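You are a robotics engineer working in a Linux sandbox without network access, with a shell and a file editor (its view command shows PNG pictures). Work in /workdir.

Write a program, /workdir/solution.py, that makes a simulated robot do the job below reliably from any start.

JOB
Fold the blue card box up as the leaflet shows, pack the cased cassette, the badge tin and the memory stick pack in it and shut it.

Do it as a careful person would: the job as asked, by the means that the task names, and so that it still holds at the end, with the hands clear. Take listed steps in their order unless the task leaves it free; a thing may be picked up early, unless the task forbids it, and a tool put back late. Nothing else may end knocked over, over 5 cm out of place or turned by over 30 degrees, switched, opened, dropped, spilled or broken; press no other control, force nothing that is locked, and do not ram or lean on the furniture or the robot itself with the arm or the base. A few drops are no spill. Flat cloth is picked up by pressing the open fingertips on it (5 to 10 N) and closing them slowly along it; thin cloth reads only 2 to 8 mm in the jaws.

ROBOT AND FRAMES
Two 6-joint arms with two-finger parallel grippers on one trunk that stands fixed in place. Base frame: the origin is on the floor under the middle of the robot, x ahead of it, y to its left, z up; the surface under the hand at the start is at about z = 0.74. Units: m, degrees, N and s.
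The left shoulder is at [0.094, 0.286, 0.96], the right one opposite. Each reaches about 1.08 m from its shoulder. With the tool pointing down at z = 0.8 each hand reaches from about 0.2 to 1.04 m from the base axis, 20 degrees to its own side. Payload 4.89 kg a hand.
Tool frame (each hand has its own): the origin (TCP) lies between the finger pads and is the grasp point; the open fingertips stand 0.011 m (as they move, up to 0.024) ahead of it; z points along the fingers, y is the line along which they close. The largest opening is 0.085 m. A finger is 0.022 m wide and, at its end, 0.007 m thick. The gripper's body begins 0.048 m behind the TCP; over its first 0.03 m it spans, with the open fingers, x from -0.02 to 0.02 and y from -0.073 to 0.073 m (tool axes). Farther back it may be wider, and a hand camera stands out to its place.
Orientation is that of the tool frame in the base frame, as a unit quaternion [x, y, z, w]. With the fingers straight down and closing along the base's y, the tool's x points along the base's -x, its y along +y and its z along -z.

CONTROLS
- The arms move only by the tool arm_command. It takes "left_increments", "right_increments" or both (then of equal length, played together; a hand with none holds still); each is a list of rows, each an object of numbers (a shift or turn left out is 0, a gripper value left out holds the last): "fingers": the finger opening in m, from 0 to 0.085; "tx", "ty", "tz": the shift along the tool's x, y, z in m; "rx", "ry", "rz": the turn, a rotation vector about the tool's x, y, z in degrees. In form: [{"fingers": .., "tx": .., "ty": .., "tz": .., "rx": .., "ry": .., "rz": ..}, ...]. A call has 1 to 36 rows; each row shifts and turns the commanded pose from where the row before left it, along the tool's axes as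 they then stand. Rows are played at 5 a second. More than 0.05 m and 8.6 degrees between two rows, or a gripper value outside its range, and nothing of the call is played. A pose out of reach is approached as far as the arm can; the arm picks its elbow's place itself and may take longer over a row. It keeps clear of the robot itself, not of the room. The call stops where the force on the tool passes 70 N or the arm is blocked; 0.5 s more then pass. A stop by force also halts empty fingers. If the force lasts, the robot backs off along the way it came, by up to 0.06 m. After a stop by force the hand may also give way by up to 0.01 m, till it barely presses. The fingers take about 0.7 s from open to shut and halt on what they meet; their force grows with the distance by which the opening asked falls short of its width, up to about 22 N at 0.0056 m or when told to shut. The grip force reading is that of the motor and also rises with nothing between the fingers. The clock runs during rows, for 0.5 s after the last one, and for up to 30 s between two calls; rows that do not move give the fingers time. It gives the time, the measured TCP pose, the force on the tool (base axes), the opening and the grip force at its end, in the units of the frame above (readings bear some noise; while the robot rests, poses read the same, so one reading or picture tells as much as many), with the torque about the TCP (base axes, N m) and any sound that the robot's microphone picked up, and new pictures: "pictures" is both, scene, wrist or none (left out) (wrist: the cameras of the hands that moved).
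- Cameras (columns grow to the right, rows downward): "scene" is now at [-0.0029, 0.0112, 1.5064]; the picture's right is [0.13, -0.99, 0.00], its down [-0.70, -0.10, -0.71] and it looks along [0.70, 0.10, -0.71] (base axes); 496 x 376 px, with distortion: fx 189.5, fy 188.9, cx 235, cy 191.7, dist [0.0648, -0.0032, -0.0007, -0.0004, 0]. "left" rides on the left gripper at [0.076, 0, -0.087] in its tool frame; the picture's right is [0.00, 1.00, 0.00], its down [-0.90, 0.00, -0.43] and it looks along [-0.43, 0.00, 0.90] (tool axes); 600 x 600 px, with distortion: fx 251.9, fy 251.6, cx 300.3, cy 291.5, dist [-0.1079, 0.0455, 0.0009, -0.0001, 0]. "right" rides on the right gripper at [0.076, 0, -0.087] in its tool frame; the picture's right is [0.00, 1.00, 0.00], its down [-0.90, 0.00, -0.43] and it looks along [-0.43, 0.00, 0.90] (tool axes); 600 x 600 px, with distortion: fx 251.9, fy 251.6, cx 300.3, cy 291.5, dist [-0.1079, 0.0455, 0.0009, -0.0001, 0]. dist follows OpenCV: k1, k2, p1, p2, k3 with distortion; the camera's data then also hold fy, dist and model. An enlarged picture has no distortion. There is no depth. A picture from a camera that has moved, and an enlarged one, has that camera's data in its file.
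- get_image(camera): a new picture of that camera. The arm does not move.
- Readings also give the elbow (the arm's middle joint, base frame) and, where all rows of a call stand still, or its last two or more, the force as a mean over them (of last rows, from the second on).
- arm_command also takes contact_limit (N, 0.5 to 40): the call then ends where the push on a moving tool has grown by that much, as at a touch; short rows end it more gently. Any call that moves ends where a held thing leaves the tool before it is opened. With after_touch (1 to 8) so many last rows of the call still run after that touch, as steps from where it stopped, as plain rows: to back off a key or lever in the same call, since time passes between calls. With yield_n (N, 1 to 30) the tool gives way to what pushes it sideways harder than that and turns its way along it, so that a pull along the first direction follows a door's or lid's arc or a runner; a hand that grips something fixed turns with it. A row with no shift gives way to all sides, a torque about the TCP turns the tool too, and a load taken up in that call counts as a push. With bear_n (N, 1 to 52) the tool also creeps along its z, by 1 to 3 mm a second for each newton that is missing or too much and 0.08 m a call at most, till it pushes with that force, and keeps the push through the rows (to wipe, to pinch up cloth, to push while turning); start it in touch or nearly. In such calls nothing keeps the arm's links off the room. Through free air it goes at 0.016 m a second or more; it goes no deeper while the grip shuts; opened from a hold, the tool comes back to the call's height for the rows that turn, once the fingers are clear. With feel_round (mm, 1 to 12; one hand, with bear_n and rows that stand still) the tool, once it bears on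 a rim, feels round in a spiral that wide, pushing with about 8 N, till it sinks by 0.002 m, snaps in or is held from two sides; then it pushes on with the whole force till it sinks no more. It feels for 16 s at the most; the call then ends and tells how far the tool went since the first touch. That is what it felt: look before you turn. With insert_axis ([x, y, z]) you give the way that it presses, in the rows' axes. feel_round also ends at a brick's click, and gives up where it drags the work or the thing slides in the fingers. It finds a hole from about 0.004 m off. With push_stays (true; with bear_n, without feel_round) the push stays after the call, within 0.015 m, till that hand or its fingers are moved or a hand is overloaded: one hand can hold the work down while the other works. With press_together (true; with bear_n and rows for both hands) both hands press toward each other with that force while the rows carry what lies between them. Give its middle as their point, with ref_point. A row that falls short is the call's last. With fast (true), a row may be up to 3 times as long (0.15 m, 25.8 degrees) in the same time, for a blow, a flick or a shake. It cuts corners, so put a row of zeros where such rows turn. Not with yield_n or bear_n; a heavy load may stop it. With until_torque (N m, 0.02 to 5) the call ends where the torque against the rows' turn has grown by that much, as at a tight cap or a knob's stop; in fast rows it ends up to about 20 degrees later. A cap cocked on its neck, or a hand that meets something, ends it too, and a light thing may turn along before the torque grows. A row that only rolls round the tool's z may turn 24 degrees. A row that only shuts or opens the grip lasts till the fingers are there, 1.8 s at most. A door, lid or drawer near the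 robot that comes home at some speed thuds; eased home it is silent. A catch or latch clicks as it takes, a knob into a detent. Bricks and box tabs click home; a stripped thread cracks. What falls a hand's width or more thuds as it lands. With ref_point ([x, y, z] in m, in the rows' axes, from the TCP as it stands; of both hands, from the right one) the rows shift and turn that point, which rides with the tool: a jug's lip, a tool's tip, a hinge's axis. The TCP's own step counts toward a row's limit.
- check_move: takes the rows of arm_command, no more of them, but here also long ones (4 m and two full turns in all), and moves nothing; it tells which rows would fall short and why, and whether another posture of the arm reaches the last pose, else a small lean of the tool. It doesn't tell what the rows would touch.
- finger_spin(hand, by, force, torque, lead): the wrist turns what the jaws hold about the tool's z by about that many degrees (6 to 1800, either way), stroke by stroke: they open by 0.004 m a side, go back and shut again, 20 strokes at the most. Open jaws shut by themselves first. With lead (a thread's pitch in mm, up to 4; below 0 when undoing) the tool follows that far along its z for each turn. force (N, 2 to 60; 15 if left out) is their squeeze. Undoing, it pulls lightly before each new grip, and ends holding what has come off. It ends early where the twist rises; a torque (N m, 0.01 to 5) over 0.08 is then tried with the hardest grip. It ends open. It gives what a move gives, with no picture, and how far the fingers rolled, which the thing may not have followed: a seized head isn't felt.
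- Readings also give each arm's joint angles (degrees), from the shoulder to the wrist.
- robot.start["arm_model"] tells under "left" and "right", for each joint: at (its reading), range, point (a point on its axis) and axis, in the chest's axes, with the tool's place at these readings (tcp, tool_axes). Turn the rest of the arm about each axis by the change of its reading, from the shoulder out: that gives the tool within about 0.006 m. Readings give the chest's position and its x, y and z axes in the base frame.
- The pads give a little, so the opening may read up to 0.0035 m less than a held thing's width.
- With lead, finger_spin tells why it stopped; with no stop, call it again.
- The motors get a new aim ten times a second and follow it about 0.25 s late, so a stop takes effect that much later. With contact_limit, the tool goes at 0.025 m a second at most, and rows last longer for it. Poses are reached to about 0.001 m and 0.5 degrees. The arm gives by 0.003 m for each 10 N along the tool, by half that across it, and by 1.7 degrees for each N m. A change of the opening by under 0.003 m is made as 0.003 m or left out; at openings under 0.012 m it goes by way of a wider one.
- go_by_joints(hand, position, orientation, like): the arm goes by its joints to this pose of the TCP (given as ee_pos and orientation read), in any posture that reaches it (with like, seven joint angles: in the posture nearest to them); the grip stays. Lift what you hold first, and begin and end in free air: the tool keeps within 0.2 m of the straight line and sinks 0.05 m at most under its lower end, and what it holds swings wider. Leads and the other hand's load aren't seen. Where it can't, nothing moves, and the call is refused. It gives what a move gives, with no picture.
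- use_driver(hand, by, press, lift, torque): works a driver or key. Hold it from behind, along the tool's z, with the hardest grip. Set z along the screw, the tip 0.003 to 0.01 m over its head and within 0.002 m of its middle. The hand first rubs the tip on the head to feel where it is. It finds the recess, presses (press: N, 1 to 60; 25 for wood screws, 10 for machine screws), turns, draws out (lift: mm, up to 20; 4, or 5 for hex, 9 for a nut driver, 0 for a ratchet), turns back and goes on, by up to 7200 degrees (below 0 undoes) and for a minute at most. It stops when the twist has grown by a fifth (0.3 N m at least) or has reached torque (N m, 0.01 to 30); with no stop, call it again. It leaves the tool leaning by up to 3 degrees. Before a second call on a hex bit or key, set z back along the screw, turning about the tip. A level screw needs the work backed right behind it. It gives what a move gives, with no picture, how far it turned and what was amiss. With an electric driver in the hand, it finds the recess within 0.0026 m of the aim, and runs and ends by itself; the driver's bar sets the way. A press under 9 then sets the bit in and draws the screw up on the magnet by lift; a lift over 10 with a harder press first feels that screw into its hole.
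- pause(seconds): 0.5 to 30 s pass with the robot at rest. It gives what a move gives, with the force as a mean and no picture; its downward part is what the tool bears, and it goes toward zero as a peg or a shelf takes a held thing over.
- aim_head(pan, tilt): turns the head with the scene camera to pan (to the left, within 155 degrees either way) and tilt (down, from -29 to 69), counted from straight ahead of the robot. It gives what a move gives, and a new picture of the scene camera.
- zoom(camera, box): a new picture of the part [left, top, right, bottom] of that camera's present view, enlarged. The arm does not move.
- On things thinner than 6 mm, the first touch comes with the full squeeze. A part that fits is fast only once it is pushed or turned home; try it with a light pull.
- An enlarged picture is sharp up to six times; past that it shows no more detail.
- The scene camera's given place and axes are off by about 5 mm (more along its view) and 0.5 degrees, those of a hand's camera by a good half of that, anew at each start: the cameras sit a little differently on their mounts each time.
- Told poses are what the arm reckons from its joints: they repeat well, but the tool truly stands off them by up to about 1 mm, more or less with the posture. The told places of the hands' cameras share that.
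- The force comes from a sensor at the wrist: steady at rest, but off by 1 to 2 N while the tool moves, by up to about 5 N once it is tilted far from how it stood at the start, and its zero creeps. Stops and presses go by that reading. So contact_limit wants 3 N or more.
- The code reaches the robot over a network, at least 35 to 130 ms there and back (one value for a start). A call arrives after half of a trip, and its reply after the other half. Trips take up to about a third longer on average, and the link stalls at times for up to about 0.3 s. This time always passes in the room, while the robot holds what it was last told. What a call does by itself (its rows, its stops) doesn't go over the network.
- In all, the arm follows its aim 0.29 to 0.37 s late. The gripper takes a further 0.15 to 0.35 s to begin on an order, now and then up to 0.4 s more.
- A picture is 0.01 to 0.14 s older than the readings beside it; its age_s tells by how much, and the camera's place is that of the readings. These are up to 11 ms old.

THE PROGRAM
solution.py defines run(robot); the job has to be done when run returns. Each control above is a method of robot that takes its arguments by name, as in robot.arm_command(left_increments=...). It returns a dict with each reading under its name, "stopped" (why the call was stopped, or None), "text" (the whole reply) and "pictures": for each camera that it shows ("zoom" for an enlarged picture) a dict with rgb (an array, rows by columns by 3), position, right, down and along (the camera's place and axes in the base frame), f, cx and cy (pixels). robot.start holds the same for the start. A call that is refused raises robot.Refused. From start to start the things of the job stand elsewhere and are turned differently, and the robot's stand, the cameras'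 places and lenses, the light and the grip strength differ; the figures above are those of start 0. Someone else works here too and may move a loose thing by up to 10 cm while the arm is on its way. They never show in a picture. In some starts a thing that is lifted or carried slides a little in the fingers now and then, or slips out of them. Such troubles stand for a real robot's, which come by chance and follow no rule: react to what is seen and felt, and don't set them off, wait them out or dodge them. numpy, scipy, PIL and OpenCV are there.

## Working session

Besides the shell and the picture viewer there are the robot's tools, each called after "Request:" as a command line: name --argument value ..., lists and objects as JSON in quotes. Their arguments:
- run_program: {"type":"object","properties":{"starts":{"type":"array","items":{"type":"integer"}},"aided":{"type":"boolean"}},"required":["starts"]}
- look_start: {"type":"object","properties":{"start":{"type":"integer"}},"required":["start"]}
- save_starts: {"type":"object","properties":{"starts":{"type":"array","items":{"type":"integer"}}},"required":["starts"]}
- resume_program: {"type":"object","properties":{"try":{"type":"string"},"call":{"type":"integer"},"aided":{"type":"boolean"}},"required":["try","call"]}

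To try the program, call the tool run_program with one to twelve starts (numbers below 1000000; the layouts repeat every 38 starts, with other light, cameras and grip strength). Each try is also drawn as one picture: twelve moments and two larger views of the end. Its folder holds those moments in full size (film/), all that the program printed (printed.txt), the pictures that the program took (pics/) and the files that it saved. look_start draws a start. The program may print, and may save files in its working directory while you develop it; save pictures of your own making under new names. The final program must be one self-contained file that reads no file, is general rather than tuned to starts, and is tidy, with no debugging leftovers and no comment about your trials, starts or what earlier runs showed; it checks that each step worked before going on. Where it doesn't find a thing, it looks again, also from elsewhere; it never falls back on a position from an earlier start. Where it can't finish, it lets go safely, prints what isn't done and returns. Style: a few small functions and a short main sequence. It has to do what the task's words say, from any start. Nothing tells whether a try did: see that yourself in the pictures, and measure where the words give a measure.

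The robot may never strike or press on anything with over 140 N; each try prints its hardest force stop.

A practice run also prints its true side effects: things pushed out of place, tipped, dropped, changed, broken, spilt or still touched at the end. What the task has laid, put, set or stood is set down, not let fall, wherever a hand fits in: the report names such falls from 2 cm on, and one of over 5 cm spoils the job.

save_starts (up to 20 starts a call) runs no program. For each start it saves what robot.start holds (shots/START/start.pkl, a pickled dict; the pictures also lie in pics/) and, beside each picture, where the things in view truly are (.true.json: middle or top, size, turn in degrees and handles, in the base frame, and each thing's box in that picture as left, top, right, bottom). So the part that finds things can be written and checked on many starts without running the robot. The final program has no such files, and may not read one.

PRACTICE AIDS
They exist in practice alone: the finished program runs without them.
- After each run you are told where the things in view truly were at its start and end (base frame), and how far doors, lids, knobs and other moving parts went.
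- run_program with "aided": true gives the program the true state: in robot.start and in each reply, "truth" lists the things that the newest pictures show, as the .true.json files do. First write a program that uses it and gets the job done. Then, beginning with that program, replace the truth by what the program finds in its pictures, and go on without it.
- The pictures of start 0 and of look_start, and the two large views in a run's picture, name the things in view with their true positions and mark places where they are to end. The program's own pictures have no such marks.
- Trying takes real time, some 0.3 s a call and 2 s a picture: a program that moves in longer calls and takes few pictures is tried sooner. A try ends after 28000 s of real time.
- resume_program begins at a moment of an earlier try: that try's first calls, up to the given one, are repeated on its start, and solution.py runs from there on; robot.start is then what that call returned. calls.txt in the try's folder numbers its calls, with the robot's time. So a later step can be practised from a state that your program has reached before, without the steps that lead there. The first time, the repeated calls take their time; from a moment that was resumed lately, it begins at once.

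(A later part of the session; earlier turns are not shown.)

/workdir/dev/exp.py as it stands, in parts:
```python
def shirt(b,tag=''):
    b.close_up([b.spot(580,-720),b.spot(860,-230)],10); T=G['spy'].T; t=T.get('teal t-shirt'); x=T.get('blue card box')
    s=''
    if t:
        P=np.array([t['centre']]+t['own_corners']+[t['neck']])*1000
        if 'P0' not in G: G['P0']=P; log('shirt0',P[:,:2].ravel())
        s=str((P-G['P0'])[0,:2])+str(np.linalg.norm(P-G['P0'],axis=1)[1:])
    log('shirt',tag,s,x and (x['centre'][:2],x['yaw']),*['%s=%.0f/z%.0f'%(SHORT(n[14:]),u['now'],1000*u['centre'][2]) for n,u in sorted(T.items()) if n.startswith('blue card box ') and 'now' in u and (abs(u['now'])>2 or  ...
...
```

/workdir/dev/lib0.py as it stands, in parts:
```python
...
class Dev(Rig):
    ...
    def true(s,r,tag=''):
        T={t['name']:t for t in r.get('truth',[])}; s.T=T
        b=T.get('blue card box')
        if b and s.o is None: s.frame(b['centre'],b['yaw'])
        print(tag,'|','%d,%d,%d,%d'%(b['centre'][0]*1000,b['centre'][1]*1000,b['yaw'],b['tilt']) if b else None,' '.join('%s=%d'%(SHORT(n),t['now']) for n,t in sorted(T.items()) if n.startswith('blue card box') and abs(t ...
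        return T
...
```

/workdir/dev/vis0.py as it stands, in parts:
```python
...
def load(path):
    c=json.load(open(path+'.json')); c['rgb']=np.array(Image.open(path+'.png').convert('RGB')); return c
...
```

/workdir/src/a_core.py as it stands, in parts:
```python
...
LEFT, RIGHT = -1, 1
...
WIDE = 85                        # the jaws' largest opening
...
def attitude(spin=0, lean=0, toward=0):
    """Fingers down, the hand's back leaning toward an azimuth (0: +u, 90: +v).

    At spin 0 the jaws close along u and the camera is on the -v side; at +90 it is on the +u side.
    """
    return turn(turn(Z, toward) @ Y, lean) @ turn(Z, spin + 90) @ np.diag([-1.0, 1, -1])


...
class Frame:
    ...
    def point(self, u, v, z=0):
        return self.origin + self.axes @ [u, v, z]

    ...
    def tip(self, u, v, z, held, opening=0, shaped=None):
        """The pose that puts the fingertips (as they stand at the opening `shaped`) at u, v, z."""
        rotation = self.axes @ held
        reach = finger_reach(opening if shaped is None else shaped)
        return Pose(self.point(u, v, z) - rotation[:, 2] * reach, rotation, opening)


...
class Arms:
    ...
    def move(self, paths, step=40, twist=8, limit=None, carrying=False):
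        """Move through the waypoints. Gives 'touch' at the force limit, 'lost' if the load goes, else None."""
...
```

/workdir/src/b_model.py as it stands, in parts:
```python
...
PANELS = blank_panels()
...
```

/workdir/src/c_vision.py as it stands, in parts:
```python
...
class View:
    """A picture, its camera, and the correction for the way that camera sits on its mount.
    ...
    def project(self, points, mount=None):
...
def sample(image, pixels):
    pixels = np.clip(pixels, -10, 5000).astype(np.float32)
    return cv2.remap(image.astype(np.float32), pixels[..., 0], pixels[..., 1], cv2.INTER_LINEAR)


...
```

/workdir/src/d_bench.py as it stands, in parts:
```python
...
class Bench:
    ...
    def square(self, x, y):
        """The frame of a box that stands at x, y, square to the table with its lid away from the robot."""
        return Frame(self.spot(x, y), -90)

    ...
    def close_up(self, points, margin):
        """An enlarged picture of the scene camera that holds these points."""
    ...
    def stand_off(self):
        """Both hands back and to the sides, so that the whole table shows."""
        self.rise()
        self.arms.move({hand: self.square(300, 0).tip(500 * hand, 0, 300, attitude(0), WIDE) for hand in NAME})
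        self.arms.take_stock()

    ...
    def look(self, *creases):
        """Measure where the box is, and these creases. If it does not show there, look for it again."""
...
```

```bash
cd /workdir; cat src/i_lid.py src/j_pack.py; cat dev/mk.py; ls dev; cat dev/exp_base.py; cat dev/hooks.py 2>/dev/null
```

```text
# ------------------------------------------------------------------ the lid

LID_X = 509                      # where the base's middle is while the lid's flaps are folded: both arms reach them
LID = 143.2                      # the lid's length


def fold_back(bench):
    """crease the back wall by tipping the tray over it"""
    arms = bench.arms

    def stroke(over, wait):
        if not pinch_side(bench, 20, 35):
            return
        frame, tilt, over = bench.square(LID_X, working_y(bench)), bench.box['base'], min(over, 94)
        hold = frame.tip(-10, 112, 8, attitude(-90, 30, 125))
        arms.move({RIGHT: wall_pose(frame, tilt, 20, 35)}, step=15)
        bench.box.update(x=LID_X, y=working_y(bench), yaw=-90.0)
        arms.move({LEFT: [frame.tip(-120, 110, 170, attitude(-90)), raised(hold, 80)]})
        arms.press(LEFT, hold, 22)
        arms.move({RIGHT: [wall_pose(frame, a, 20, 35) for a in np.linspace(tilt, over, 20)]})
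        arms.wait(wait)
        arms.move({RIGHT: [wall_pose(frame, a, 20, 35) for a in np.linspace(over, 56, 7)]})
        arms.grip(RIGHT, 40)
        arms.move({RIGHT: wall_pose(frame, 56, 100, 35)})
        arms.move({LEFT: raised(hold, 6)}, step=5)
        arms.move({LEFT: frame.tip(-60, 160, 130, attitude(-90, 30, 125))})

    bend(bench, 'base', 36, 92, 10, stroke)


def fold_lid_flaps(bench):
    """fold the lid's wings and flap, and stand the tray on its floor again"""
    for hand in (RIGHT, LEFT):
        wing = NAME[hand] + ' wing'
        bend(bench, wing, 42, 95, 1, raise_panel(bench, wing, hand, 37, 28))
    bend(bench, 'flap', 78, 142, 10, raise_panel(bench, 'flap', RIGHT, 37.8, 28, 10, 28))
    for _ in range(3):
        bench.look('base')
        if pinch_side(bench, 20, 20):
            tilt, x = bench.box['base'], max(574, bench.edge + 95)
            bench.arms.move({RIGHT: [wall_pose(bench.frame, a, 20, 20) for a in np.linspace(tilt, 0, 9)]})
            bench.arms.move({RIGHT: wall_pose(bench.square(x, working_y(bench)), 0, 20, 20)}, step=15)
            bench.arms.grip(RIGHT, 40)
            bench.box.update({'x': x, 'y': working_y(bench), 'yaw': -90.0, 'base': 0.0, 'back wall': tilt})
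            return bench.look('back wall')
    raise Trouble('the tipped tray could not be taken hold of')


def lid_axes(back, lid):
    """The middle of the lid's crease, the way along the lid and its outer normal, in the box's frame."""
    return (np.array([0, 76.5 + 45.8 * cos(back), 1.5 + 45.8 * sin(back)]),
            np.array([0, cos(back + lid), sin(back + lid)]), np.array([0, sin(back + lid), -cos(back + lid)]))


def behind_lid(frame, back, lid, u=58, clear=0):
    """The shut right fingers hanging behind the lid's end."""
    crease, along, _ = lid_axes(back, lid)
    radius = LID - 23 / along[2]
    return frame.tip(u, crease[1] + max(LID * along[1], radius * along[1]) + 11.5 + clear,
                     crease[2] + radius * along[2] - clear / 2, attitude(0, 5, 90))


def astride_lid(frame, hand, lid, out=0, up=0):
    """Open jaws across a side of the lid: one fingertip on the lid, the other pad on the wing."""
    crease, along, normal = lid_axes(90, lid)
    opening, outward_axis = 56, hand * X * sin(18) + normal * cos(18)
    z, x = -outward_axis * cos(30) - along * sin(30), along * cos(30) - outward_axis * sin(30)
    across, tips = normal * sin(18) - hand * X * cos(18), z * finger_reach(opening)
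    place = np.linalg.solve([normal, across, along], [
        normal @ (crease - tips - across * opening / 2 - x * FINGER) + 1.5,
        across @ (crease + hand * X * 94.5 + normal * 0.5) + opening / 2, along @ (crease - tips) + 100])
    return Pose(frame.point(*place + hand * X * out + normal * up),
                frame.axes @ np.column_stack([x, np.cross(z, x), z]), opening)


def raise_lid(bench):
    """Stand the back wall up and bring the lid forward, until both hands are astride it."""
    arms, frame, back, lid = bench.arms, bench.frame, bench.box['back wall'], bench.box['lid']

    def steadying(clear):
        return frame.tip(-20, -78 - clear * sin(35), 48 + clear * cos(35), attitude(0, 35, 270))

    arms.move({LEFT: steadying(60), RIGHT: frame.tip(180, 110, 190, attitude(0, 5, 90))})
    arms.move({LEFT: steadying(6), RIGHT: behind_lid(frame, back, lid, 180, 20)})
    arms.move({LEFT: steadying(-4)}, step=3)
    arms.move({RIGHT: behind_lid(frame, back, lid, 58, 20)}, step=20)
    arms.move({RIGHT: [behind_lid(frame, a, lid) for a in np.linspace(back - 5, 90, 12)]
               + [behind_lid(frame, 90, a) for a in np.linspace(lid, 40, 11)]}, step=8)
    arms.wait(3)
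    arms.move({RIGHT: behind_lid(frame, 90, 30)}, step=6)
    arms.move({LEFT: steadying(40)}, step=10)
    arms.move({LEFT: [frame.tip(-170, -90, 130, attitude(0, 25, 180), 56), astride_lid(frame, LEFT, 30, 70, 30),
                      astride_lid(frame, LEFT, 30, 26, 15)]})
    arms.move({LEFT: astride_lid(frame, LEFT, 30, 26)}, step=4)
    arms.move({RIGHT: behind_lid(frame, 90, 15)}, step=10)
    arms.move({RIGHT: [astride_lid(frame, RIGHT, 30, 40, 30), astride_lid(frame, RIGHT, 30, 26, 15)]})
    arms.move({RIGHT: astride_lid(frame, RIGHT, 30, 26)}, step=4)


def tuck_wings(bench):
    """Press the wings in and lower them between the walls; False if they catch. The right hand stays on the lid."""
    arms, frame = bench.arms, bench.frame

    def both(stages, **options):
        return arms.move({hand: [astride_lid(frame, hand, *stage) for stage in stages] for hand in NAME},
                         step=4, **options)

    both([(30, 0), (30, -5)])
    if both([(lid, -5) for lid in range(33, 55, 3)], limit=12):
        both([(30, -5), (30, 26), (30, 40, 50)])
        return False
    both([(56, 5), (60, 16), (68, 16)])
    arms.move({LEFT: [astride_lid(frame, LEFT, 68, 20, 15), astride_lid(frame, LEFT, 68, 50, 60)]}, step=20)
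    return True


def tuck_flap(bench):
    """The left fingers guide the flap behind the front wall while the right hand presses the lid home."""
    arms, frame = bench.arms, bench.frame
    arms.move({LEFT: [poking(frame, -30, -130, 110, 35), poking(frame, -30, -85, 72, 35)]}, step=20)
    arms.move({LEFT: poking(frame, -30, -64, 70, 35)}, step=3)
    jammed = arms.move({RIGHT: [astride_lid(frame, RIGHT, lid, 16) for lid in (71, 74, 77, 80)],
                        LEFT: [poking(frame, -30, -64, z, 35) for z in (66, 62, 61, 61)]}, step=4, limit=12)
    arms.move({LEFT: poking(frame, -30, -110, 90, 35)}, step=10)
    if not jammed and not arms.move({RIGHT: [astride_lid(frame, RIGHT, lid, 16) for lid in (84, 88, 92.5)]},
                                    step=4, limit=15):
        arms.wait(10)
    arms.move({RIGHT: raised(arms.aim[RIGHT], 20)}, step=4)


def shut_lid(bench):
    """shut the lid with its wings and flap inside"""
    bench.look('back wall')
    for _ in range(4):
        raise_lid(bench)
        if tuck_wings(bench):
            tuck_flap(bench)
            bench.box.update(dict.fromkeys(carried_by('back wall'), 90.0))
        bench.step_aside()
        bench.arms.wait(10)
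        bench.look('back wall', 'lid')
        if min(bench.box['back wall'], bench.box['lid']) > 85:
            return
    raise Trouble('the lid does not stay shut')


# ------------------------------------------------------------------ packing

BERTHS = {CASSETTE: (43, 6, 90), TIN: (-41, 34, 90), PACK: (-41, -25, 0)}     # u, v and yaw in the box


def put_in(bench, thing):
    """Carry a thing over the wall and lay it in its berth. A standing cassette is leaned over and let down."""
    arms, frame, pose = bench.arms, bench.frame, holding(thing)
    u, v, yaw = BERTHS[thing.name]
    roll = 58 if thing.size[2] > RIM else 0
    berth, yaw = frame.point(80 if roll else u, v, CARD), frame.yaw + yaw
    if not pick_up(bench, thing):
        return
    near = berth + unit(thing.place - berth) * min(np.linalg.norm(thing.place - berth), 230)
    if carry(bench, thing.name, [pose(near, thing.yaw, LOW), pose(near, thing.yaw, RIM + 15),
                                 pose(berth, yaw, RIM + 15, roll=roll)]):
        arms.move({LEFT: pose(berth, yaw, 14, roll=roll)}, step=5, limit=6)
        arms.move({LEFT: pose(berth, yaw, -3, roll=roll)}, step=1.5, limit=4)
        down = arms.aim[LEFT]
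        if roll:
            arms.move({LEFT: [raised(down, lift)._replace(opening=opening) for opening, lift in
                              ((30, 1), (45, 1), (60, 2), (72, 3), (WIDE, 5)) for _ in range(3)]})
            arms.move({LEFT: down._replace(position=down.position + 5 * Z - 7 * frame.axes[:, 0])}, step=3)
        else:
            arms.grip(LEFT, thing.size[1] + 9)
        bench.last_seen[thing.name] = frame.point(u, v, CARD)
    bench.rise()


def is_packed(bench, thing):
    """Does the thing lie low and within the walls?"""
    corners = bench.frame.local(thing.place + thing_solid(thing.name, thing.size) @ turn(Z, thing.yaw).T)
    return thing.size[2] < 40 and (np.abs(corners[:, :2] - [0, 3]) < [95, 73]).all()


def pack(bench, name):
    for _ in range(7):
        thing = bench.seen_from_above(name, bench.last_seen[name]) or bench.locate(name)
        if is_packed(bench, thing):
            return
        put_in(bench, thing)
        bench.look()
    raise Trouble('the %s could not be laid in the box' % name)


def pack_things(bench):
    """pack the cassette, the tin and the memory stick pack"""
    for name in 2 * list(BERTHS):                # the second round finds them all still in
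        pack(bench, name)
import sys,glob,pickle,base64
# mk.py step1,step2,... [runno]   (with runno: resume before step1)
ALL='survey make_room free_blank bring_blank fold_sides fold_ears crease_inner_wall fold_front fold_back fold_lid_flaps pack_things shut_lid'.split()
a=sys.argv[1]
if ':' in a:
    i,j=a.split(':'); todo=ALL[ALL.index(i) if i else 0:ALL.index(j)+1 if j else None]
    if j and j!=ALL[-1]: nxt=ALL[ALL.index(j)+1]; todo=todo+[nxt+'?']
else: todo=a.split(',')
src=''.join(open(f).read() for f in sorted(glob.glob('/workdir/src/[a-y]_*.py')))
n,st=0,''
if len(sys.argv)>2:
    r,_,s=sys.argv[2].partition('_'); d=glob.glob('/workdir/runs/%03d_start%s'%(int(r),s or '*'))[0]
    n,S=pickle.load(open(d+'/state_%s.pkl'%(sys.argv[3] if len(sys.argv)>3 else todo[0]),'rb')); st=base64.b64encode(pickle.dumps(S)).decode(); print('resume',d.split('/')[-1],'call',n)
extra=''
if todo[-1].endswith('?'):
    todo[-1]=todo[-1][:-1]; extra='\ndef %s(b): pass\n'%todo[-1]
import os
ex=open('/workdir/dev/exp.py').read() if os.environ.get('EXP') else ''
open('/workdir/solution.py','w').write(src+'\nCALL0=%d\nSTATE=%r\nTODO=%r\n'%(n,st,todo)+open('/workdir/dev/hooks.py').read()+ex+extra)
all.sh
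ds.py
e1.py
e10.py
e11.py
e12.py
e13.py
e14.py
e15.py
e16.py
e17.py
e18.py
e19.py
e2.py
e3.py
e4.py
e5.py
e6.py
e7.py
e8.py
e9.py
exp.py
exp_base.py
exp_shirt.py
f1.py
f2.py
f3.py
f4.py
f5.py
final.sh
hooks.py
ik.py
lay.py
lg.sh
lg2.sh
lib0.py
mk.py
mk.sh
mont.py
off.py
pl.sh
sh.py
t1.py
t10.py
t11.py
t12.py
t13.py
t14.py
t15.py
t16.py
t2.py
t3.py
t4.py
t5.py
t6.py
t7.py
t8.py
t9.py
vis0.py
x1.py
x2.py
def shirt(b,tag=''):
    b.close_up([b.spot(580,-720),b.spot(860,-230)],10); T=G['spy'].T; t=T.get('teal t-shirt'); x=T.get('blue card box')
    s=''
    if t:
        P=np.array([t['centre']]+t['own_corners']+[t['neck']])*1000
        if 'P0' not in G: G['P0']=P; log('shirt0',P[:,:2].ravel())
        s=str((P-G['P0'])[0,:2])+str(np.linalg.norm(P-G['P0'],axis=1)[1:])
    log('shirt',tag,s,x and (x['centre'][:2],x['yaw']),*['%s=%.0f/z%.0f'%(SHORT(n[14:]),u['now'],1000*u['centre'][2]) for n,u in sorted(T.items()) if n.startswith('blue card box ') and 'now' in u and (abs(u['now'])>2 or u['centre'][2]>0.7435)])
def safe(f,*a,**k):
    try: return f(*a,**k)
    except Trouble as e: log('TROUBLE',str(e)[:70],state())
def hz(b,hand,p,half):
    b.mounts.setdefault('right',np.zeros(6))
    v=View(b.robot.get_image(camera=NAME[hand])['pictures'][NAME[hand]],NAME[hand],b.mounts)
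    c=np.clip(v.project(p),half,600-half)
    b.robot.zoom(camera=NAME[hand],box=[int(x) for x in (*(c-half),*(c+half))])

# ---- dev only
import sys, pickle, base64, time, functools
np.set_printoptions(precision=1, suppress=True, linewidth=200)
SHORT=lambda n:''.join(w[0] for w in n.split()) if ' ' in n else n
class Spy:
    def __init__(s,robot): s.r=robot; s.start=robot.start; s.Refused=robot.Refused; s.n=CALL0; s.T={}; s.t=0
    def __getattr__(s,k):
        def call(**kw):
            r=getattr(s.r,k)(**kw); s.n+=1; s.t=r.get('time_s',s.t)
            if 'truth' in r and r.get('pictures'): s.T={t['name']:t for t in r['truth']}
            if r.get('stopped') and 'as much as was asked' not in r['stopped']: log('  STOP',r['stopped'][:90])
            for l in r['text'].split('\n'):
                if l.startswith('heard'): log('  ',l)
                elif k=='arm_command' and not r.get('stopped') and l.strip() and not l.startswith(('left_','right_','time_s','chest','head pan','stops so','left joints','right joints','stopped','truth')): log('  NOTE',l[:200])
            return r
        return call
LOG=open('log.txt','w'); FULL=open('full.txt','w'); G={}
def log(*a):
    for f in (LOG,FULL): print(G['spy'].n if G else '',*a,file=f,flush=True)
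def state(tag=''):
    b=G['bench']; f=lambda v:','.join('%.0f'%x for x in v); F=b.frame
    return tag+' '+' '.join('%s[%s]F[%s]w%.0f'%(NAME[h][0].upper(),f(F.local(b.arms.fingertip(h))),f(b.arms.force(h)@F.axes),b.arms.opening(h)) for h in NAME)
def truth_line(b):
    T=G['spy'].T; t=T.get('blue card box'); x=b.box
    s='%.1f,%.1f,%.1f'%(x['x'],x['y'],x['yaw'])
    if t: s+=' T(%d,%d,%d,%d)'%(round(t['centre'][0]*1000),round(t['centre'][1]*1000),t['yaw'],t['tilt'])
    for n in PANELS:
        u=T.get('blue card box '+n.replace('wing','lid wing').replace('flap','lid flap')); tv=u['now'] if u else None
        if n in G.get('cr',()) or (tv is not None and abs(tv-x[n])>4): s+=' %s=%.0f'%(SHORT(n),x[n])+('/%.0f'%tv if tv is not None else '')
    return s
def peek(tag):
    b=G['bench']; b.close_up(panel_corners(b.box),50); T=G['spy'].T; t=T.get('blue card box')
    log(state(tag),'|',t and '%d,%d,%d,%d'%(round(t['centre'][0]*1000),round(t['centre'][1]*1000),t['yaw'],t['tilt']),*['%s=%.0f'%(SHORT(n[14:]),u['now']) for n,u in sorted(T.items()) if n.startswith('blue card box ') and 'now' in u and (not G.get('show') or SHORT(n[14:]) in G['show'])])
def wrap(owner,name,after):
    fn=owner[name] if isinstance(owner,dict) else getattr(owner,name)
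    @functools.wraps(fn)
    def w(*a,**k):
        r=fn(*a,**k); after(r,*a,**k); return r
    owner.__setitem__(name,w) if isinstance(owner,dict) else setattr(owner,name,w)
def _ag(r,*a,**k): G['ag']=r
wrap(globals(),'agreement',_ag)
_meas=Bench.measure; _cu=Bench.close_up
def _cu2(b,*a): G['view']=_cu(b,*a); return G['view']
Bench.close_up=_cu2
def _meas2(b,cr,reaches):
    before=dict(b.box); r=_meas(b,cr,reaches)
    if cr or not r: pickle.dump((G['view'].picture,dict(b.mounts),before,cr,reaches,G['spy'].T),open('m%03d.pkl'%G['spy'].n,'wb'))
    return r
Bench.measure=_meas2
def _m(r,b,cr,*a): G['cr']=cr; log('look' if r else 'LOOK FAILED','%.2f'%(G['ag'][0]/max(G['ag'][1],1)),truth_line(b))
wrap(Bench,'measure',_m)
wrap(Bench,'calibrate',lambda r,b:log('calibrated',truth_line(b),b.mounts['scene'],b.mounts['left'],'z %.1f'%b.box['z']))
wrap(Bench,'find_edge',lambda r,b:log('edge',b.edge))
def _s(r,b,name,place,*a):
    t=G['spy'].T.get(name); log('above',name[:5],r and '%.2f %s %s %.0f'%(r.score,r.size,r.place[:2],r.yaw),'T',t and (np.array(t['centre'])*1000,t['yaw'],t['tilt']),'' if r else place)
wrap(Bench,'seen_from_above',_s)
wrap(Arms,'move',lambda r,a,*x,**k:print(G['spy'].n,state(sys._getframe(2).f_code.co_name+':%d'%sys._getframe(2).f_lineno),r or '',file=FULL,flush=True))
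wrap(globals(),'pick_up',lambda r,b,t,*a:log('pick',r,'w%.1f'%b.arms.opening(LEFT)))
def run(robot):
    import traceback
    G['spy']=spy=Spy(robot); G['bench']=b=Bench(spy)
    steps=[globals()[n] for n in TODO]
    if STATE:
        S=pickle.loads(base64.b64decode(STATE)); pic=S.pop('pic'); b.arms.aim=S.pop('aim'); b.arms.aim={h:Pose(*p) for h,p in b.arms.aim.items()}; b.slack=PLACE; b.__dict__.update(S); b.scene=View({**pic,'rgb':np.zeros((376,496,3),np.uint8)},'scene',b.mounts)
    for st in steps:
        log('==',st.__name__,'t=%.0f'%spy.t)
        if b.scene: pickle.dump((spy.n,{**{k:v for k,v in b.__dict__.items() if k not in('robot','arms','scene')},'pic':{k:v for k,v in b.scene.picture.items() if k!='rgb'},'aim':{h:tuple(p) for h,p in b.arms.aim.items()}}),open('state_%s.pkl'%st.__name__,'wb'))
        try: st(b)
        except Exception as e:
            log('FAILED',traceback.format_exc()[-700:]); print('FAILED in',st.__name__,repr(e)); return
    log('done t=%.0f'%spy.t)
def stop(b): pass
```

```bash
cd /workdir; cat dev/exp.py; cat dev/sh.py dev/mont.py; ls runs | tail -30 | tr '\n' ' '; python3 - <<'E'
import json,glob
for s in (3,9,10,13,5,8,14):
    for f in glob.glob('/workdir/shots/%d/pics/*scene*.true.json'%s):
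        d=json.load(open(f)); d=d if isinstance(d,list) else d.get('things',d)
        for t in d:
            if 'shirt' in t['name'] or t['name']=='blue card box': print(s,{k:v for k,v in t.items() if k not in('box',)})
E
```

```text
def shirt(b,tag=''):
    b.close_up([b.spot(580,-720),b.spot(860,-230)],10); T=G['spy'].T; t=T.get('teal t-shirt'); x=T.get('blue card box')
    s=''
    if t:
        P=np.array([t['centre']]+t['own_corners']+[t['neck']])*1000
        if 'P0' not in G: G['P0']=P; log('shirt0',P[:,:2].ravel())
        s=str((P-G['P0'])[0,:2])+str(np.linalg.norm(P-G['P0'],axis=1)[1:])
    log('shirt',tag,s,x and (x['centre'][:2],x['yaw']),*['%s=%.0f/z%.0f'%(SHORT(n[14:]),u['now'],1000*u['centre'][2]) for n,u in sorted(T.items()) if n.startswith('blue card box ') and 'now' in u and (abs(u['now'])>2 or u['centre'][2]>0.7435)])
def safe(f,*a,**k):
    try: return f(*a,**k)
    except Trouble as e: log('TROUBLE',str(e)[:70],state())
def hz(b,hand,p,half):
    b.mounts.setdefault('right',np.zeros(6))
    v=View(b.robot.get_image(camera=NAME[hand])['pictures'][NAME[hand]],NAME[hand],b.mounts)
    c=np.clip(v.project(p),half,600-half)
    b.robot.zoom(camera=NAME[hand],box=[int(x) for x in (*(c-half),*(c+half))])
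def exp(bench):
    arms=bench.arms
    bench.look(); bench.stand_off(); shirt(bench)
    F=bench.frame
    hold=bench.square(*F.point(30,235)[:2]).tip(0,0,CARD+5,attitude(-90,35,240),0)
    arms.move({LEFT:raised(hold,60)})
    arms.press(LEFT,hold,32); log(state('held'))
    held=attitude(90,10,200)
    at=lambda u,v,z,o=None:F.tip(u,v,z,turn(Z,0)@attitude(180,10,180),o,0)
    arms.move({RIGHT:[at(-80,190,130,70),at(-80,190,55)]})
    arms.move({RIGHT:at(-80,190,CARD-1)},step=5); log(state('down'))
    arms.grip(RIGHT,0); log(state('pinched')); shirt(bench)
    for k,u in enumerate(range(-90,-231,-10)):
        safe(arms.move,{RIGHT:at(u,190+(u+80)/5,8)},step=4); log(state('%d'%u))
        if np.linalg.norm(arms.force(RIGHT))>40 or arms.opening(RIGHT)<0.7 or arms.force(LEFT)[2]<10: break
        if k%2==0: shirt(bench)
    shirt(bench)
    arms.grip(RIGHT,50); arms.lift(RIGHT,870); arms.move({RIGHT: bench.square(300, 0).tip(500, 0, 300, attitude(0), WIDE)}); shirt(bench)
import glob,json,sys
from PIL import Image, ImageDraw
run=sorted(glob.glob('/workdir/runs/*'))[-1] if len(sys.argv)<2 else glob.glob('/workdir/runs/%s'%sys.argv[1])[0]
fs=sorted(glob.glob(run+'/pics/*_zoom.png')); f0=json.load(open(fs[-1][:-4]+'.json'))['f']
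fs=[f for f in fs if abs(json.load(open(f[:-4]+'.json'))['f']/f0-1)<0.03][-12:]
W=Image.new('RGB',(1400,265*((len(fs)+3)//4)))
for k,f in enumerate(fs):
    i=Image.open(f).convert('RGB').resize((350,265),Image.LANCZOS); ImageDraw.Draw(i).text((3,3),f[-12:-9],fill=(255,255,0)); W.paste(i,((k%4)*350,(k//4)*265))
W.save('/workdir/pics/m.png')
import sys,glob
from PIL import Image, ImageDraw
# mont.py run kind cols width [indices]
run=sorted(glob.glob('/workdir/runs/*'))[-1] if sys.argv[1]=='last' else glob.glob('/workdir/runs/%03d_*'%int(sys.argv[1]))[0]
fs=sorted(f for k in sys.argv[2].split(',') for f in glob.glob(run+'/pics/*_%s.png'%k))
cols=int(sys.argv[3]); w=int(sys.argv[4])
if len(sys.argv)>5:
    sel=sys.argv[5]
    fs=eval('fs[%s]'%sel) if ':' in sel else [fs[int(i)] for i in sel.split(',')]
ims=[Image.open(f).convert('RGB') for f in fs]
ims=[i.resize((w,int(i.height*w/i.width)),Image.LANCZOS) for i in ims]
h=max(i.height for i in ims)
W=Image.new('RGB',(w*cols,h*((len(ims)+cols-1)//cols)))
for k,(i,f) in enumerate(zip(ims,fs)):
    ImageDraw.Draw(i).text((3,3),f.split('/')[-1][:-4],fill=(255,255,0))
    W.paste(i,((k%cols)*w,(k//cols)*h))
W.save('/workdir/pics/m.png'); print(run,len(fs),W.size)
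052_start47 053_start47 054_start47 055_start47 056_start47 057_start47 058_start47 059_start47 060_start47 061_start47 062_start47 063_start47 064_start47 065_start47 066_start47 067_start47 068_start47 069_start47 070_start47 071_start47 072_start47 073_start43 073_start44 073_start52 073_start53 073_start55 073_start56 073_start57 073_start7 074_start52 3 {'name': 'blue card box', 'centre': [0.732, -0.173, 0.742], 'size': [0.193, 0.153, 0.003], 'yaw': 161.0, 'tilt': 0, 'foot_top_z': [0.74, 0.743]}
9 {'name': 'blue card box', 'centre': [0.646, -0.172, 0.742], 'size': [0.193, 0.153, 0.003], 'yaw': 162.0, 'tilt': 0, 'foot_top_z': [0.74, 0.744]}
10 {'name': 'blue card box', 'centre': [0.644, -0.154, 0.742], 'size': [0.193, 0.153, 0.003], 'yaw': -171.0, 'tilt': 0, 'foot_top_z': [0.74, 0.743]}
13 {'name': 'blue card box', 'centre': [0.71, -0.218, 0.742], 'size': [0.193, 0.153, 0.003], 'yaw': 168.0, 'tilt': 0, 'foot_top_z': [0.74, 0.743]}
5 {'name': 'blue card box', 'centre': [0.647, -0.253, 0.742], 'size': [0.193, 0.153, 0.003], 'yaw': -120.0, 'tilt': 0, 'foot_top_z': [0.74, 0.744]}
5 {'name': 'teal t-shirt', 'centre': [0.675, -0.558, 0.766], 'corners': [[0.551, -0.591, 0.746], [0.682, -0.691, 0.769], [0.789, -0.523, 0.743], [0.653, -0.415, 0.756]], 'top_z': 0.821, 'own_corners': [[0.62, -0.581, 0.746], [0.646, -0.534, 0.742], [0.684, -0.591, 0.741], [0.665, -0.416, 0.749]], 'lies_open': 0.2, 'neck': [0.715, -0.52, 0.742]}
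8 {'name': 'blue card box', 'centre': [0.696, 0.012, 0.742], 'size': [0.193, 0.153, 0.003], 'yaw': -172.0, 'tilt': 0, 'foot_top_z': [0.74, 0.743]}
8 {'name': 'teal t-shirt', 'centre': [0.775, -0.408, 0.766], 'corners': [[0.651, -0.442, 0.746], [0.782, -0.542, 0.77], [0.889, -0.373, 0.743], [0.759, -0.261, 0.748]], 'top_z': 0.821, 'own_corners': [[0.72, -0.431, 0.746], [0.745, -0.384, 0.742], [0.784, -0.442, 0.741], [0.771, -0.262, 0.749]], 'lies_open': 0.2, 'neck': [0.814, -0.37, 0.742]}
14 {'name': 'blue card box', 'centre': [0.667, 0.021, 0.742], 'size': [0.193, 0.153, 0.003], 'yaw': -168.0, 'tilt': 0, 'foot_top_z': [0.74, 0.743]}
```

```bash
cd /workdir; cat >> dev/exp_base.py <<'E'
def cardmap(b,view,name,z=4):
    F=b.frame; us,vs=np.arange(-260,140,0.5),np.arange(400,60,-0.5)
    P=F.origin+np.stack(np.broadcast_arrays(us[None],vs[:,None],z),-1)@F.axes.T
    im=np.uint8(np.clip(sample(view.picture['rgb'],view.project(P)),0,255))
    for _,o in PANELS.values(): cv2.polylines(im,[np.int32(np.column_stack([(o[:,0]+260)*2,(400-o[:,1])*2]))],True,(255,255,0),1)
    cv2.imwrite('map_%s.png'%name,im[...,::-1])
def rview(b):
    b.mounts.setdefault('right',np.zeros(6))
    return View(b.robot.get_image(camera='right')['pictures']['right'],'right',b.mounts)
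E
cp dev/exp_base.py dev/exp.py; cat >> dev/exp.py <<'E'
def exp(bench):
    arms=bench.arms
    bench.look(); bench.stand_off(); shirt(bench)
    F=bench.frame
    cardmap(bench,bench.close_up([F.point(-200,100),F.point(100,350),F.point(-200,350),F.point(100,100)],0),'scene')
    p=F.point(-70,250)
    arms.move({RIGHT:bench.square(p[0],p[1]).tip(0,0,130,attitude(0),WIDE)})
    cardmap(bench,rview(bench),'hand')
    bench.stand_off()
def after(b): pass
E
EXP=1 python3 dev/mk.py survey,make_room,exp,after
```

```text
(no output)
```

Request:
run_program --starts '[41,47,48,51]' --aided true

```text
start 41: the program ran to its end; ended at 172 s after 85 calls; force stops 0; side effects: none; picture: runs/075_start41/film.png
truly, at the start (base frame, m): blue card box middle [0.732, -0.173, 0.742], turned 161.0 degrees; cased cassette middle [0.784, 0.055, 0.775], turned 34.0 degrees; blue card box inside top [0.732, -0.175, 0.743], turned 161.0 degrees; badge tin middle [0.651, 0.184, 0.749], turned -104.0 degrees; memory stick pack middle [0.663, 0.079, 0.748], turned -23.0 degrees; blue card box back wall middle [0.699, -0.267, 0.742], turned to 0.4 degrees (shut 90.0, open 0.0); blue card box lid middle [0.668, -0.356, 0.743], turned to 0.4 degrees (shut 90.0, open 0.0); blue card box left back ear middle [0.811, -0.306, 0.742], turned to -0.0 degrees (shut 90.0, open 0.0); tape echo mix knob middle [0.7, 0.256, 0.778], turned to 135.0 degrees (shut 0.0, open 270.0); blue card box left lid wing middle [0.77, -0.395, 0.743], turned to 0.0 degrees (shut 90.0, open 0.0); tape echo repeat knob middle [0.7, 0.298, 0.778], turned to 135.0 degrees (shut 0.0, open 270.0); blue card box left side middle [0.845, -0.213, 0.742], turned to -0.0 degrees (shut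 90.0, open 0.0); blue card box right back ear middle [0.587, -0.227, 0.742], turned to 0.0 degrees (shut 90.0, open 0.0); blue card box lid flap middle [0.638, -0.44, 0.744], turned to -0.0 degrees (shut 90.0, open 0.0); blue card box right lid wing middle [0.564, -0.322, 0.743], turned to -0.0 degrees (shut 90.0, open 0.0); tape echo time knob middle [0.7, 0.34, 0.778], turned to 135.0 degrees (shut 0.0, open 270.0)
truly, at the end (base frame, m): blue card box middle [0.732, -0.173, 0.742], turned 161.0 degrees; cased cassette middle [0.589, 0.38, 0.775], turned 0.0 degrees; blue card box inside top [0.732, -0.175, 0.743], turned 161.0 degrees; badge tin middle [0.651, 0.184, 0.749], turned -104.0 degrees; memory stick pack middle [0.591, 0.243, 0.748], turned 0.0 degrees; blue card box right lid wing middle [0.564, -0.322, 0.743], turned to -0.0 degrees (shut 90.0, open 0.0)
truly, parts that move: blue card box back wall turns from 90 (shut) to 0 (open) degrees: 0.4 at the start, 0.4 to 0.4 on the way, 0.4 at the end; blue card box lid turns from 90 (shut) to 0 (open) degrees: 0.4 at the start, 0.4 to 0.4 on the way, 0.4 at the end; blue card box left back ear turns from 90 (shut) to 0 (open) degrees: -0 at the start, -0 to -0 on the way, 0 at the end; tape echo mix knob turns from 0 (shut) to 270 (open) degrees: 135 at the start, 135 to 135 on the way, 135 at the end; blue card box left lid wing turns from 90 (shut) to 0 (open) degrees: 0 at the start, 0 to 0 on the way, 0 at the end; tape echo repeat knob turns from 0 (shut) to 270 (open) degrees: 135 at the start, 135 to 135 on the way, 135 at the end; blue card box left side turns from 90 (shut) to 0 (open) degrees: -0 at the start, -0 to -0 on the way, 0 at the end; blue card box right back ear turns from 90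 (shut) to 0 (open) degrees: 0 at the start, 0 to 0 on the way, 0 at the end

start 47: the program ran to its end; ended at 193 s after 98 calls; force stops 0; side effects: none; picture: runs/075_start47/film.png
truly, at the start (base frame, m): blue card box middle [0.646, -0.172, 0.742], turned 162.0 degrees; cased cassette middle [0.687, 0.114, 0.775], turned -18.0 degrees; blue card box inside top [0.645, -0.174, 0.744], turned 162.0 degrees; badge tin middle [0.476, 0.132, 0.749], turned -93.0 degrees; memory stick pack middle [0.803, 0.103, 0.748], turned 52.0 degrees; cover nut middle [0.654, 0.39, 0.855], turned -90.0 degrees; head cover middle [0.654, 0.39, 0.827], turned -90.0 degrees; tape echo mix knob middle [0.6, 0.306, 0.778], turned to 135.0 degrees (shut 0.0, open 270.0); tape echo repeat knob middle [0.6, 0.348, 0.778], turned to 135.0 degrees (shut 0.0, open 270.0); tape echo middle [0.689, 0.39, 0.8], turned -90.0 degrees; tape echo time knob middle [0.6, 0.39, 0.778], turned to 135.0 degrees (shut 0.0, open 270.0); blue card box left lid wing middle [0.687, -0.393, 0.743], turned to -0.0 degrees (shut 90.0, open 0.0); teal t-shirt middle [0.674, -0.508, 0.767], its own corners (two of the hem, then the upper outer ends) [[0.62, -0.531, 0.746], [0.646, -0.484, 0.742], [0.684, -0.541, 0.741], [0.672, -0.361, 0.748]], the middle of its top edge [0.715, -0.47, 0.742], 20% lying open; blue card box lid middle [0.585, -0.356, 0.743], turned to -0.0 degrees (shut 90.0, open 0.0); blue card box left back ear middle [0.727, -0.303, 0.743], turned to -0.0 degrees (shut 90.0, open 0.0); blue card box back wall middle [0.614, -0.266, 0.743], turned to 0.1 degrees (shut 90.0, open 0.0)
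truly, at the end (base frame, m): blue card box middle [0.646, -0.172, 0.742], turned 162.0 degrees; cased cassette middle [0.489, 0.383, 0.775], turned 0.0 degrees; blue card box inside top [0.645, -0.174, 0.743], turned 162.0 degrees; badge tin middle [0.49, 0.291, 0.749], turned -93.0 degrees; memory stick pack middle [0.49, 0.2, 0.748], turned 0.0 degrees; blue card box right lid wing middle [0.48, -0.324, 0.743], turned to -0.0 degrees (shut 90.0, open 0.0); blue card box lid flap middle [0.556, -0.441, 0.745], turned to -0.0 degrees (shut 90.0, open 0.0); cover nut middle [0.654, 0.39, 0.855], turned -90.0 degrees; tape echo time knob middle [0.6, 0.39, 0.778], turned to 135.0 degrees (shut 0.0, open 270.0); cracked pinch roller middle [0.59, 0.58, 0.747], turned -90.0 degrees; head cover middle [0.654, 0.39, 0.827], turned -90.0 degrees; tape echo repeat knob middle [0.6, 0.348, 0.778], turned to 135.0 degrees (shut 0.0, open 270.0); blue card box lid middle [0.585, -0.356, 0.743], turned to 0.0 degrees (shut 90.0, open 0.0); tape echo mix knob middle [0.6, 0.306, 0.778], turned to 135.0 degrees (shut 0.0, open 270.0)
truly, parts that move: tape echo mix knob turns from 0 (shut) to 270 (open) degrees: 135 at the start, 135 to 135 on the way, 135 at the end; tape echo repeat knob turns from 0 (shut) to 270 (open) degrees: 135 at the start, 135 to 135 on the way, 135 at the end; tape echo time knob turns from 0 (shut) to 270 (open) degrees: 135 at the start, 135 to 135 on the way, 135 at the end; blue card box left lid wing turns from 90 (shut) to 0 (open) degrees: -0 at the start, -0 to -0 on the way, -0 at the end; blue card box lid turns from 90 (shut) to 0 (open) degrees: -0 at the start, -0 to -0 on the way, 0 at the end; blue card box left back ear turns from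 90 (shut) to 0 (open) degrees: -0 at the start, -0 to -0 on the way, 0 at the end; blue card box back wall turns from 90 (shut) to 0 (open) degrees: 0.1 at the start, 0.1 to 0.8 on the way, 0.8 at the end; blue card box right lid wing turns from 90 (shut) to 0 (open) degrees: -0 at the start, -0 to -0 on the way, -0 at the end

start 48: the program ran to its end; ended at 197 s after 98 calls; force stops 0; side effects: none; picture: runs/075_start48/film.png
truly, at the start (base frame, m): blue card box middle [0.644, -0.154, 0.742], turned -171.0 degrees; cased cassette middle [0.753, 0.02, 0.775], turned -26.0 degrees; blue card box inside top [0.644, -0.156, 0.743], turned -171.0 degrees; badge tin middle [0.546, 0.116, 0.749], turned -11.0 degrees; memory stick pack middle [0.674, 0.127, 0.748], turned -12.0 degrees; cover nut middle [0.654, 0.34, 0.855], turned -90.0 degrees; blue card box right lid wing middle [0.566, -0.365, 0.743], turned to -0.0 degrees (shut 90.0, open 0.0); blue card box lid middle [0.673, -0.345, 0.743], turned to 0.8 degrees (shut 90.0, open 0.0); tape echo mix knob middle [0.6, 0.256, 0.778], turned to 135.0 degrees (shut 0.0, open 270.0); head cover middle [0.654, 0.34, 0.827], turned -90.0 degrees; blue card box back wall middle [0.659, -0.252, 0.742], turned to 0.3 degrees (shut 90.0, open 0.0); blue card box right back ear middle [0.541, -0.27, 0.742], turned to 0.0 degrees (shut 90.0, open 0.0); tape echo repeat knob middle [0.6, 0.298, 0.778], turned to 135.0 degrees (shut 0.0, open 270.0); blue card box lid flap middle [0.687, -0.434, 0.745], turned to -0.0 degrees (shut 90.0, open 0.0); tape echo time knob middle [0.6, 0.34, 0.778], turned to 135.0 degrees (shut 0.0, open 270.0); blue card box left lid wing middle [0.781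, -0.331, 0.743], turned to -0.0 degrees (shut 90.0, open 0.0)
truly, at the end (base frame, m): blue card box middle [0.644, -0.154, 0.741], turned -171.0 degrees; cased cassette middle [0.489, 0.437, 0.775], turned 0.0 degrees; blue card box inside top [0.644, -0.156, 0.743], turned -171.0 degrees; badge tin middle [0.49, 0.345, 0.749], turned -11.0 degrees; memory stick pack middle [0.49, 0.255, 0.748], turned 0.0 degrees; cracked pinch roller middle [0.59, 0.53, 0.747], turned -90.0 degrees; blue card box right lid wing middle [0.566, -0.365, 0.743], turned to -0.0 degrees (shut 90.0, open 0.0); cover nut middle [0.654, 0.34, 0.855], turned -90.0 degrees; tape echo time knob middle [0.6, 0.34, 0.778], turned to 135.0 degrees (shut 0.0, open 270.0); head cover middle [0.654, 0.34, 0.827], turned -90.0 degrees
truly, parts that move: blue card box right lid wing turns from 90 (shut) to 0 (open) degrees: -0 at the start, -0 to -0 on the way, -0 at the end; blue card box lid turns from 90 (shut) to 0 (open) degrees: 0.8 at the start, 0.8 to 0.8 on the way, 0.8 at the end; tape echo mix knob turns from 0 (shut) to 270 (open) degrees: 135 at the start, 135 to 135 on the way, 135 at the end; blue card box back wall turns from 90 (shut) to 0 (open) degrees: 0.3 at the start, 0.3 to 0.3 on the way, 0.3 at the end; blue card box right back ear turns from 90 (shut) to 0 (open) degrees: 0 at the start, 0 to 0 on the way, 0 at the end; tape echo repeat knob turns from 0 (shut) to 270 (open) degrees: 135 at the start, 135 to 135 on the way, 135 at the end; blue card box lid flap turns from 90 (shut) to 0 (open) degrees: -0 at the start, -0 to -0 on the way, -0 at the end; tape echo time knob turns from 0 (shut) to 270 (open) degrees: 135 at the start, 135 to 135 on the way, 135 at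 the end

start 51: the program ran to its end; ended at 287 s after 142 calls; force stops 0; side effects: none; picture: runs/075_start51/film.png
truly, at the start (base frame, m): blue card box middle [0.71, -0.218, 0.742], turned 168.0 degrees; cased cassette middle [0.746, 0.009, 0.775], turned 5.0 degrees; blue card box inside top [0.71, -0.22, 0.743], turned 168.0 degrees; badge tin middle [0.646, 0.147, 0.749], turned -53.0 degrees; memory stick pack middle [0.881, 0.025, 0.748], turned -119.0 degrees; blue card box back wall middle [0.69, -0.315, 0.742], turned to 0.4 degrees (shut 90.0, open 0.0); blue card box right back ear middle [0.574, -0.291, 0.742], turned to -0.0 degrees (shut 90.0, open 0.0); cover nut middle [0.704, 0.34, 0.855], turned -90.0 degrees; blue card box lid middle [0.671, -0.408, 0.743], turned to 0.3 degrees (shut 90.0, open 0.0); blue card box right side middle [0.593, -0.194, 0.742], turned to -0.0 degrees (shut 90.0, open 0.0); blue card box right lid wing middle [0.563, -0.388, 0.743], turned to -0.0 degrees (shut 90.0, open 0.0); tape echo mix knob middle [0.65, 0.256, 0.778], turned to 135.0 degrees (shut 0.0, open 270.0); head cover middle [0.704, 0.34, 0.827], turned -90.0 degrees; tape echo repeat knob middle [0.65, 0.298, 0.778], turned to 135.0 degrees (shut 0.0, open 270.0); blue card box left back ear middle [0.806, -0.339, 0.742], turned to -0.0 degrees (shut 90.0, open 0.0); tape echo time knob middle [0.65, 0.34, 0.778], turned to 135.0 degrees (shut 0.0, open 270.0)
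truly, at the end (base frame, m): blue card box middle [0.71, -0.219, 0.741], turned 168.0 degrees; cased cassette middle [0.541, 0.38, 0.775], turned 0.0 degrees; blue card box inside top [0.71, -0.22, 0.743], turned 168.0 degrees; badge tin middle [0.539, 0.289, 0.749], turned -47.0 degrees; memory stick pack middle [0.54, 0.2, 0.748], turned -180.0 degrees; blue card box right lid wing middle [0.563, -0.388, 0.743], turned to -0.0 degrees (shut 90.0, open 0.0)
truly, parts that move: blue card box back wall turns from 90 (shut) to 0 (open) degrees: 0.4 at the start, 0.4 to 0.6 on the way, 0.6 at the end; blue card box right back ear turns from 90 (shut) to 0 (open) degrees: -0 at the start, -0 to -0 on the way, 0 at the end; blue card box lid turns from 90 (shut) to 0 (open) degrees: 0.3 at the start, 0.3 to 0.3 on the way, 0.3 at the end; blue card box right side turns from 90 (shut) to 0 (open) degrees: -0 at the start, -0 to -0 on the way, 0 at the end; blue card box right lid wing turns from 90 (shut) to 0 (open) degrees: -0 at the start, -0 to -0 on the way, -0 at the end; tape echo mix knob turns from 0 (shut) to 270 (open) degrees: 135 at the start, 135 to 135 on the way, 135 at the end; tape echo repeat knob turns from 0 (shut) to 270 (open) degrees: 135 at the start, 135 to 135 on the way, 135 at the end; blue card box left back ear turns from 90 (shut) to 0 (open) degrees: -0 at the start, -0 to -0 on the way, 0 at the end
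```

```bash
cd /workdir; python3 - <<'E'
from PIL import Image, ImageDraw
W=Image.new('RGB',(1400,1190))
for k,s in enumerate((41,47,48,51)):
    i=Image.open('runs/075_start%d/map_hand.png'%s).resize((700,595)); ImageDraw.Draw(i).text((3,3),str(s),fill=(255,255,0)); W.paste(i,((k%2)*700,(k//2)*595))
W.save('pics/m.png')
E
grep -h "shirt" runs/075_*/log.txt
```

```text
81 shirt   ([0.732, -0.173], 161.0)
94 shirt   ([0.646, -0.172], 162.0) lf=-0/z745
94 shirt   ([0.644, -0.154], -171.0)
138 shirt   ([0.71, -0.219], 168.0)
```

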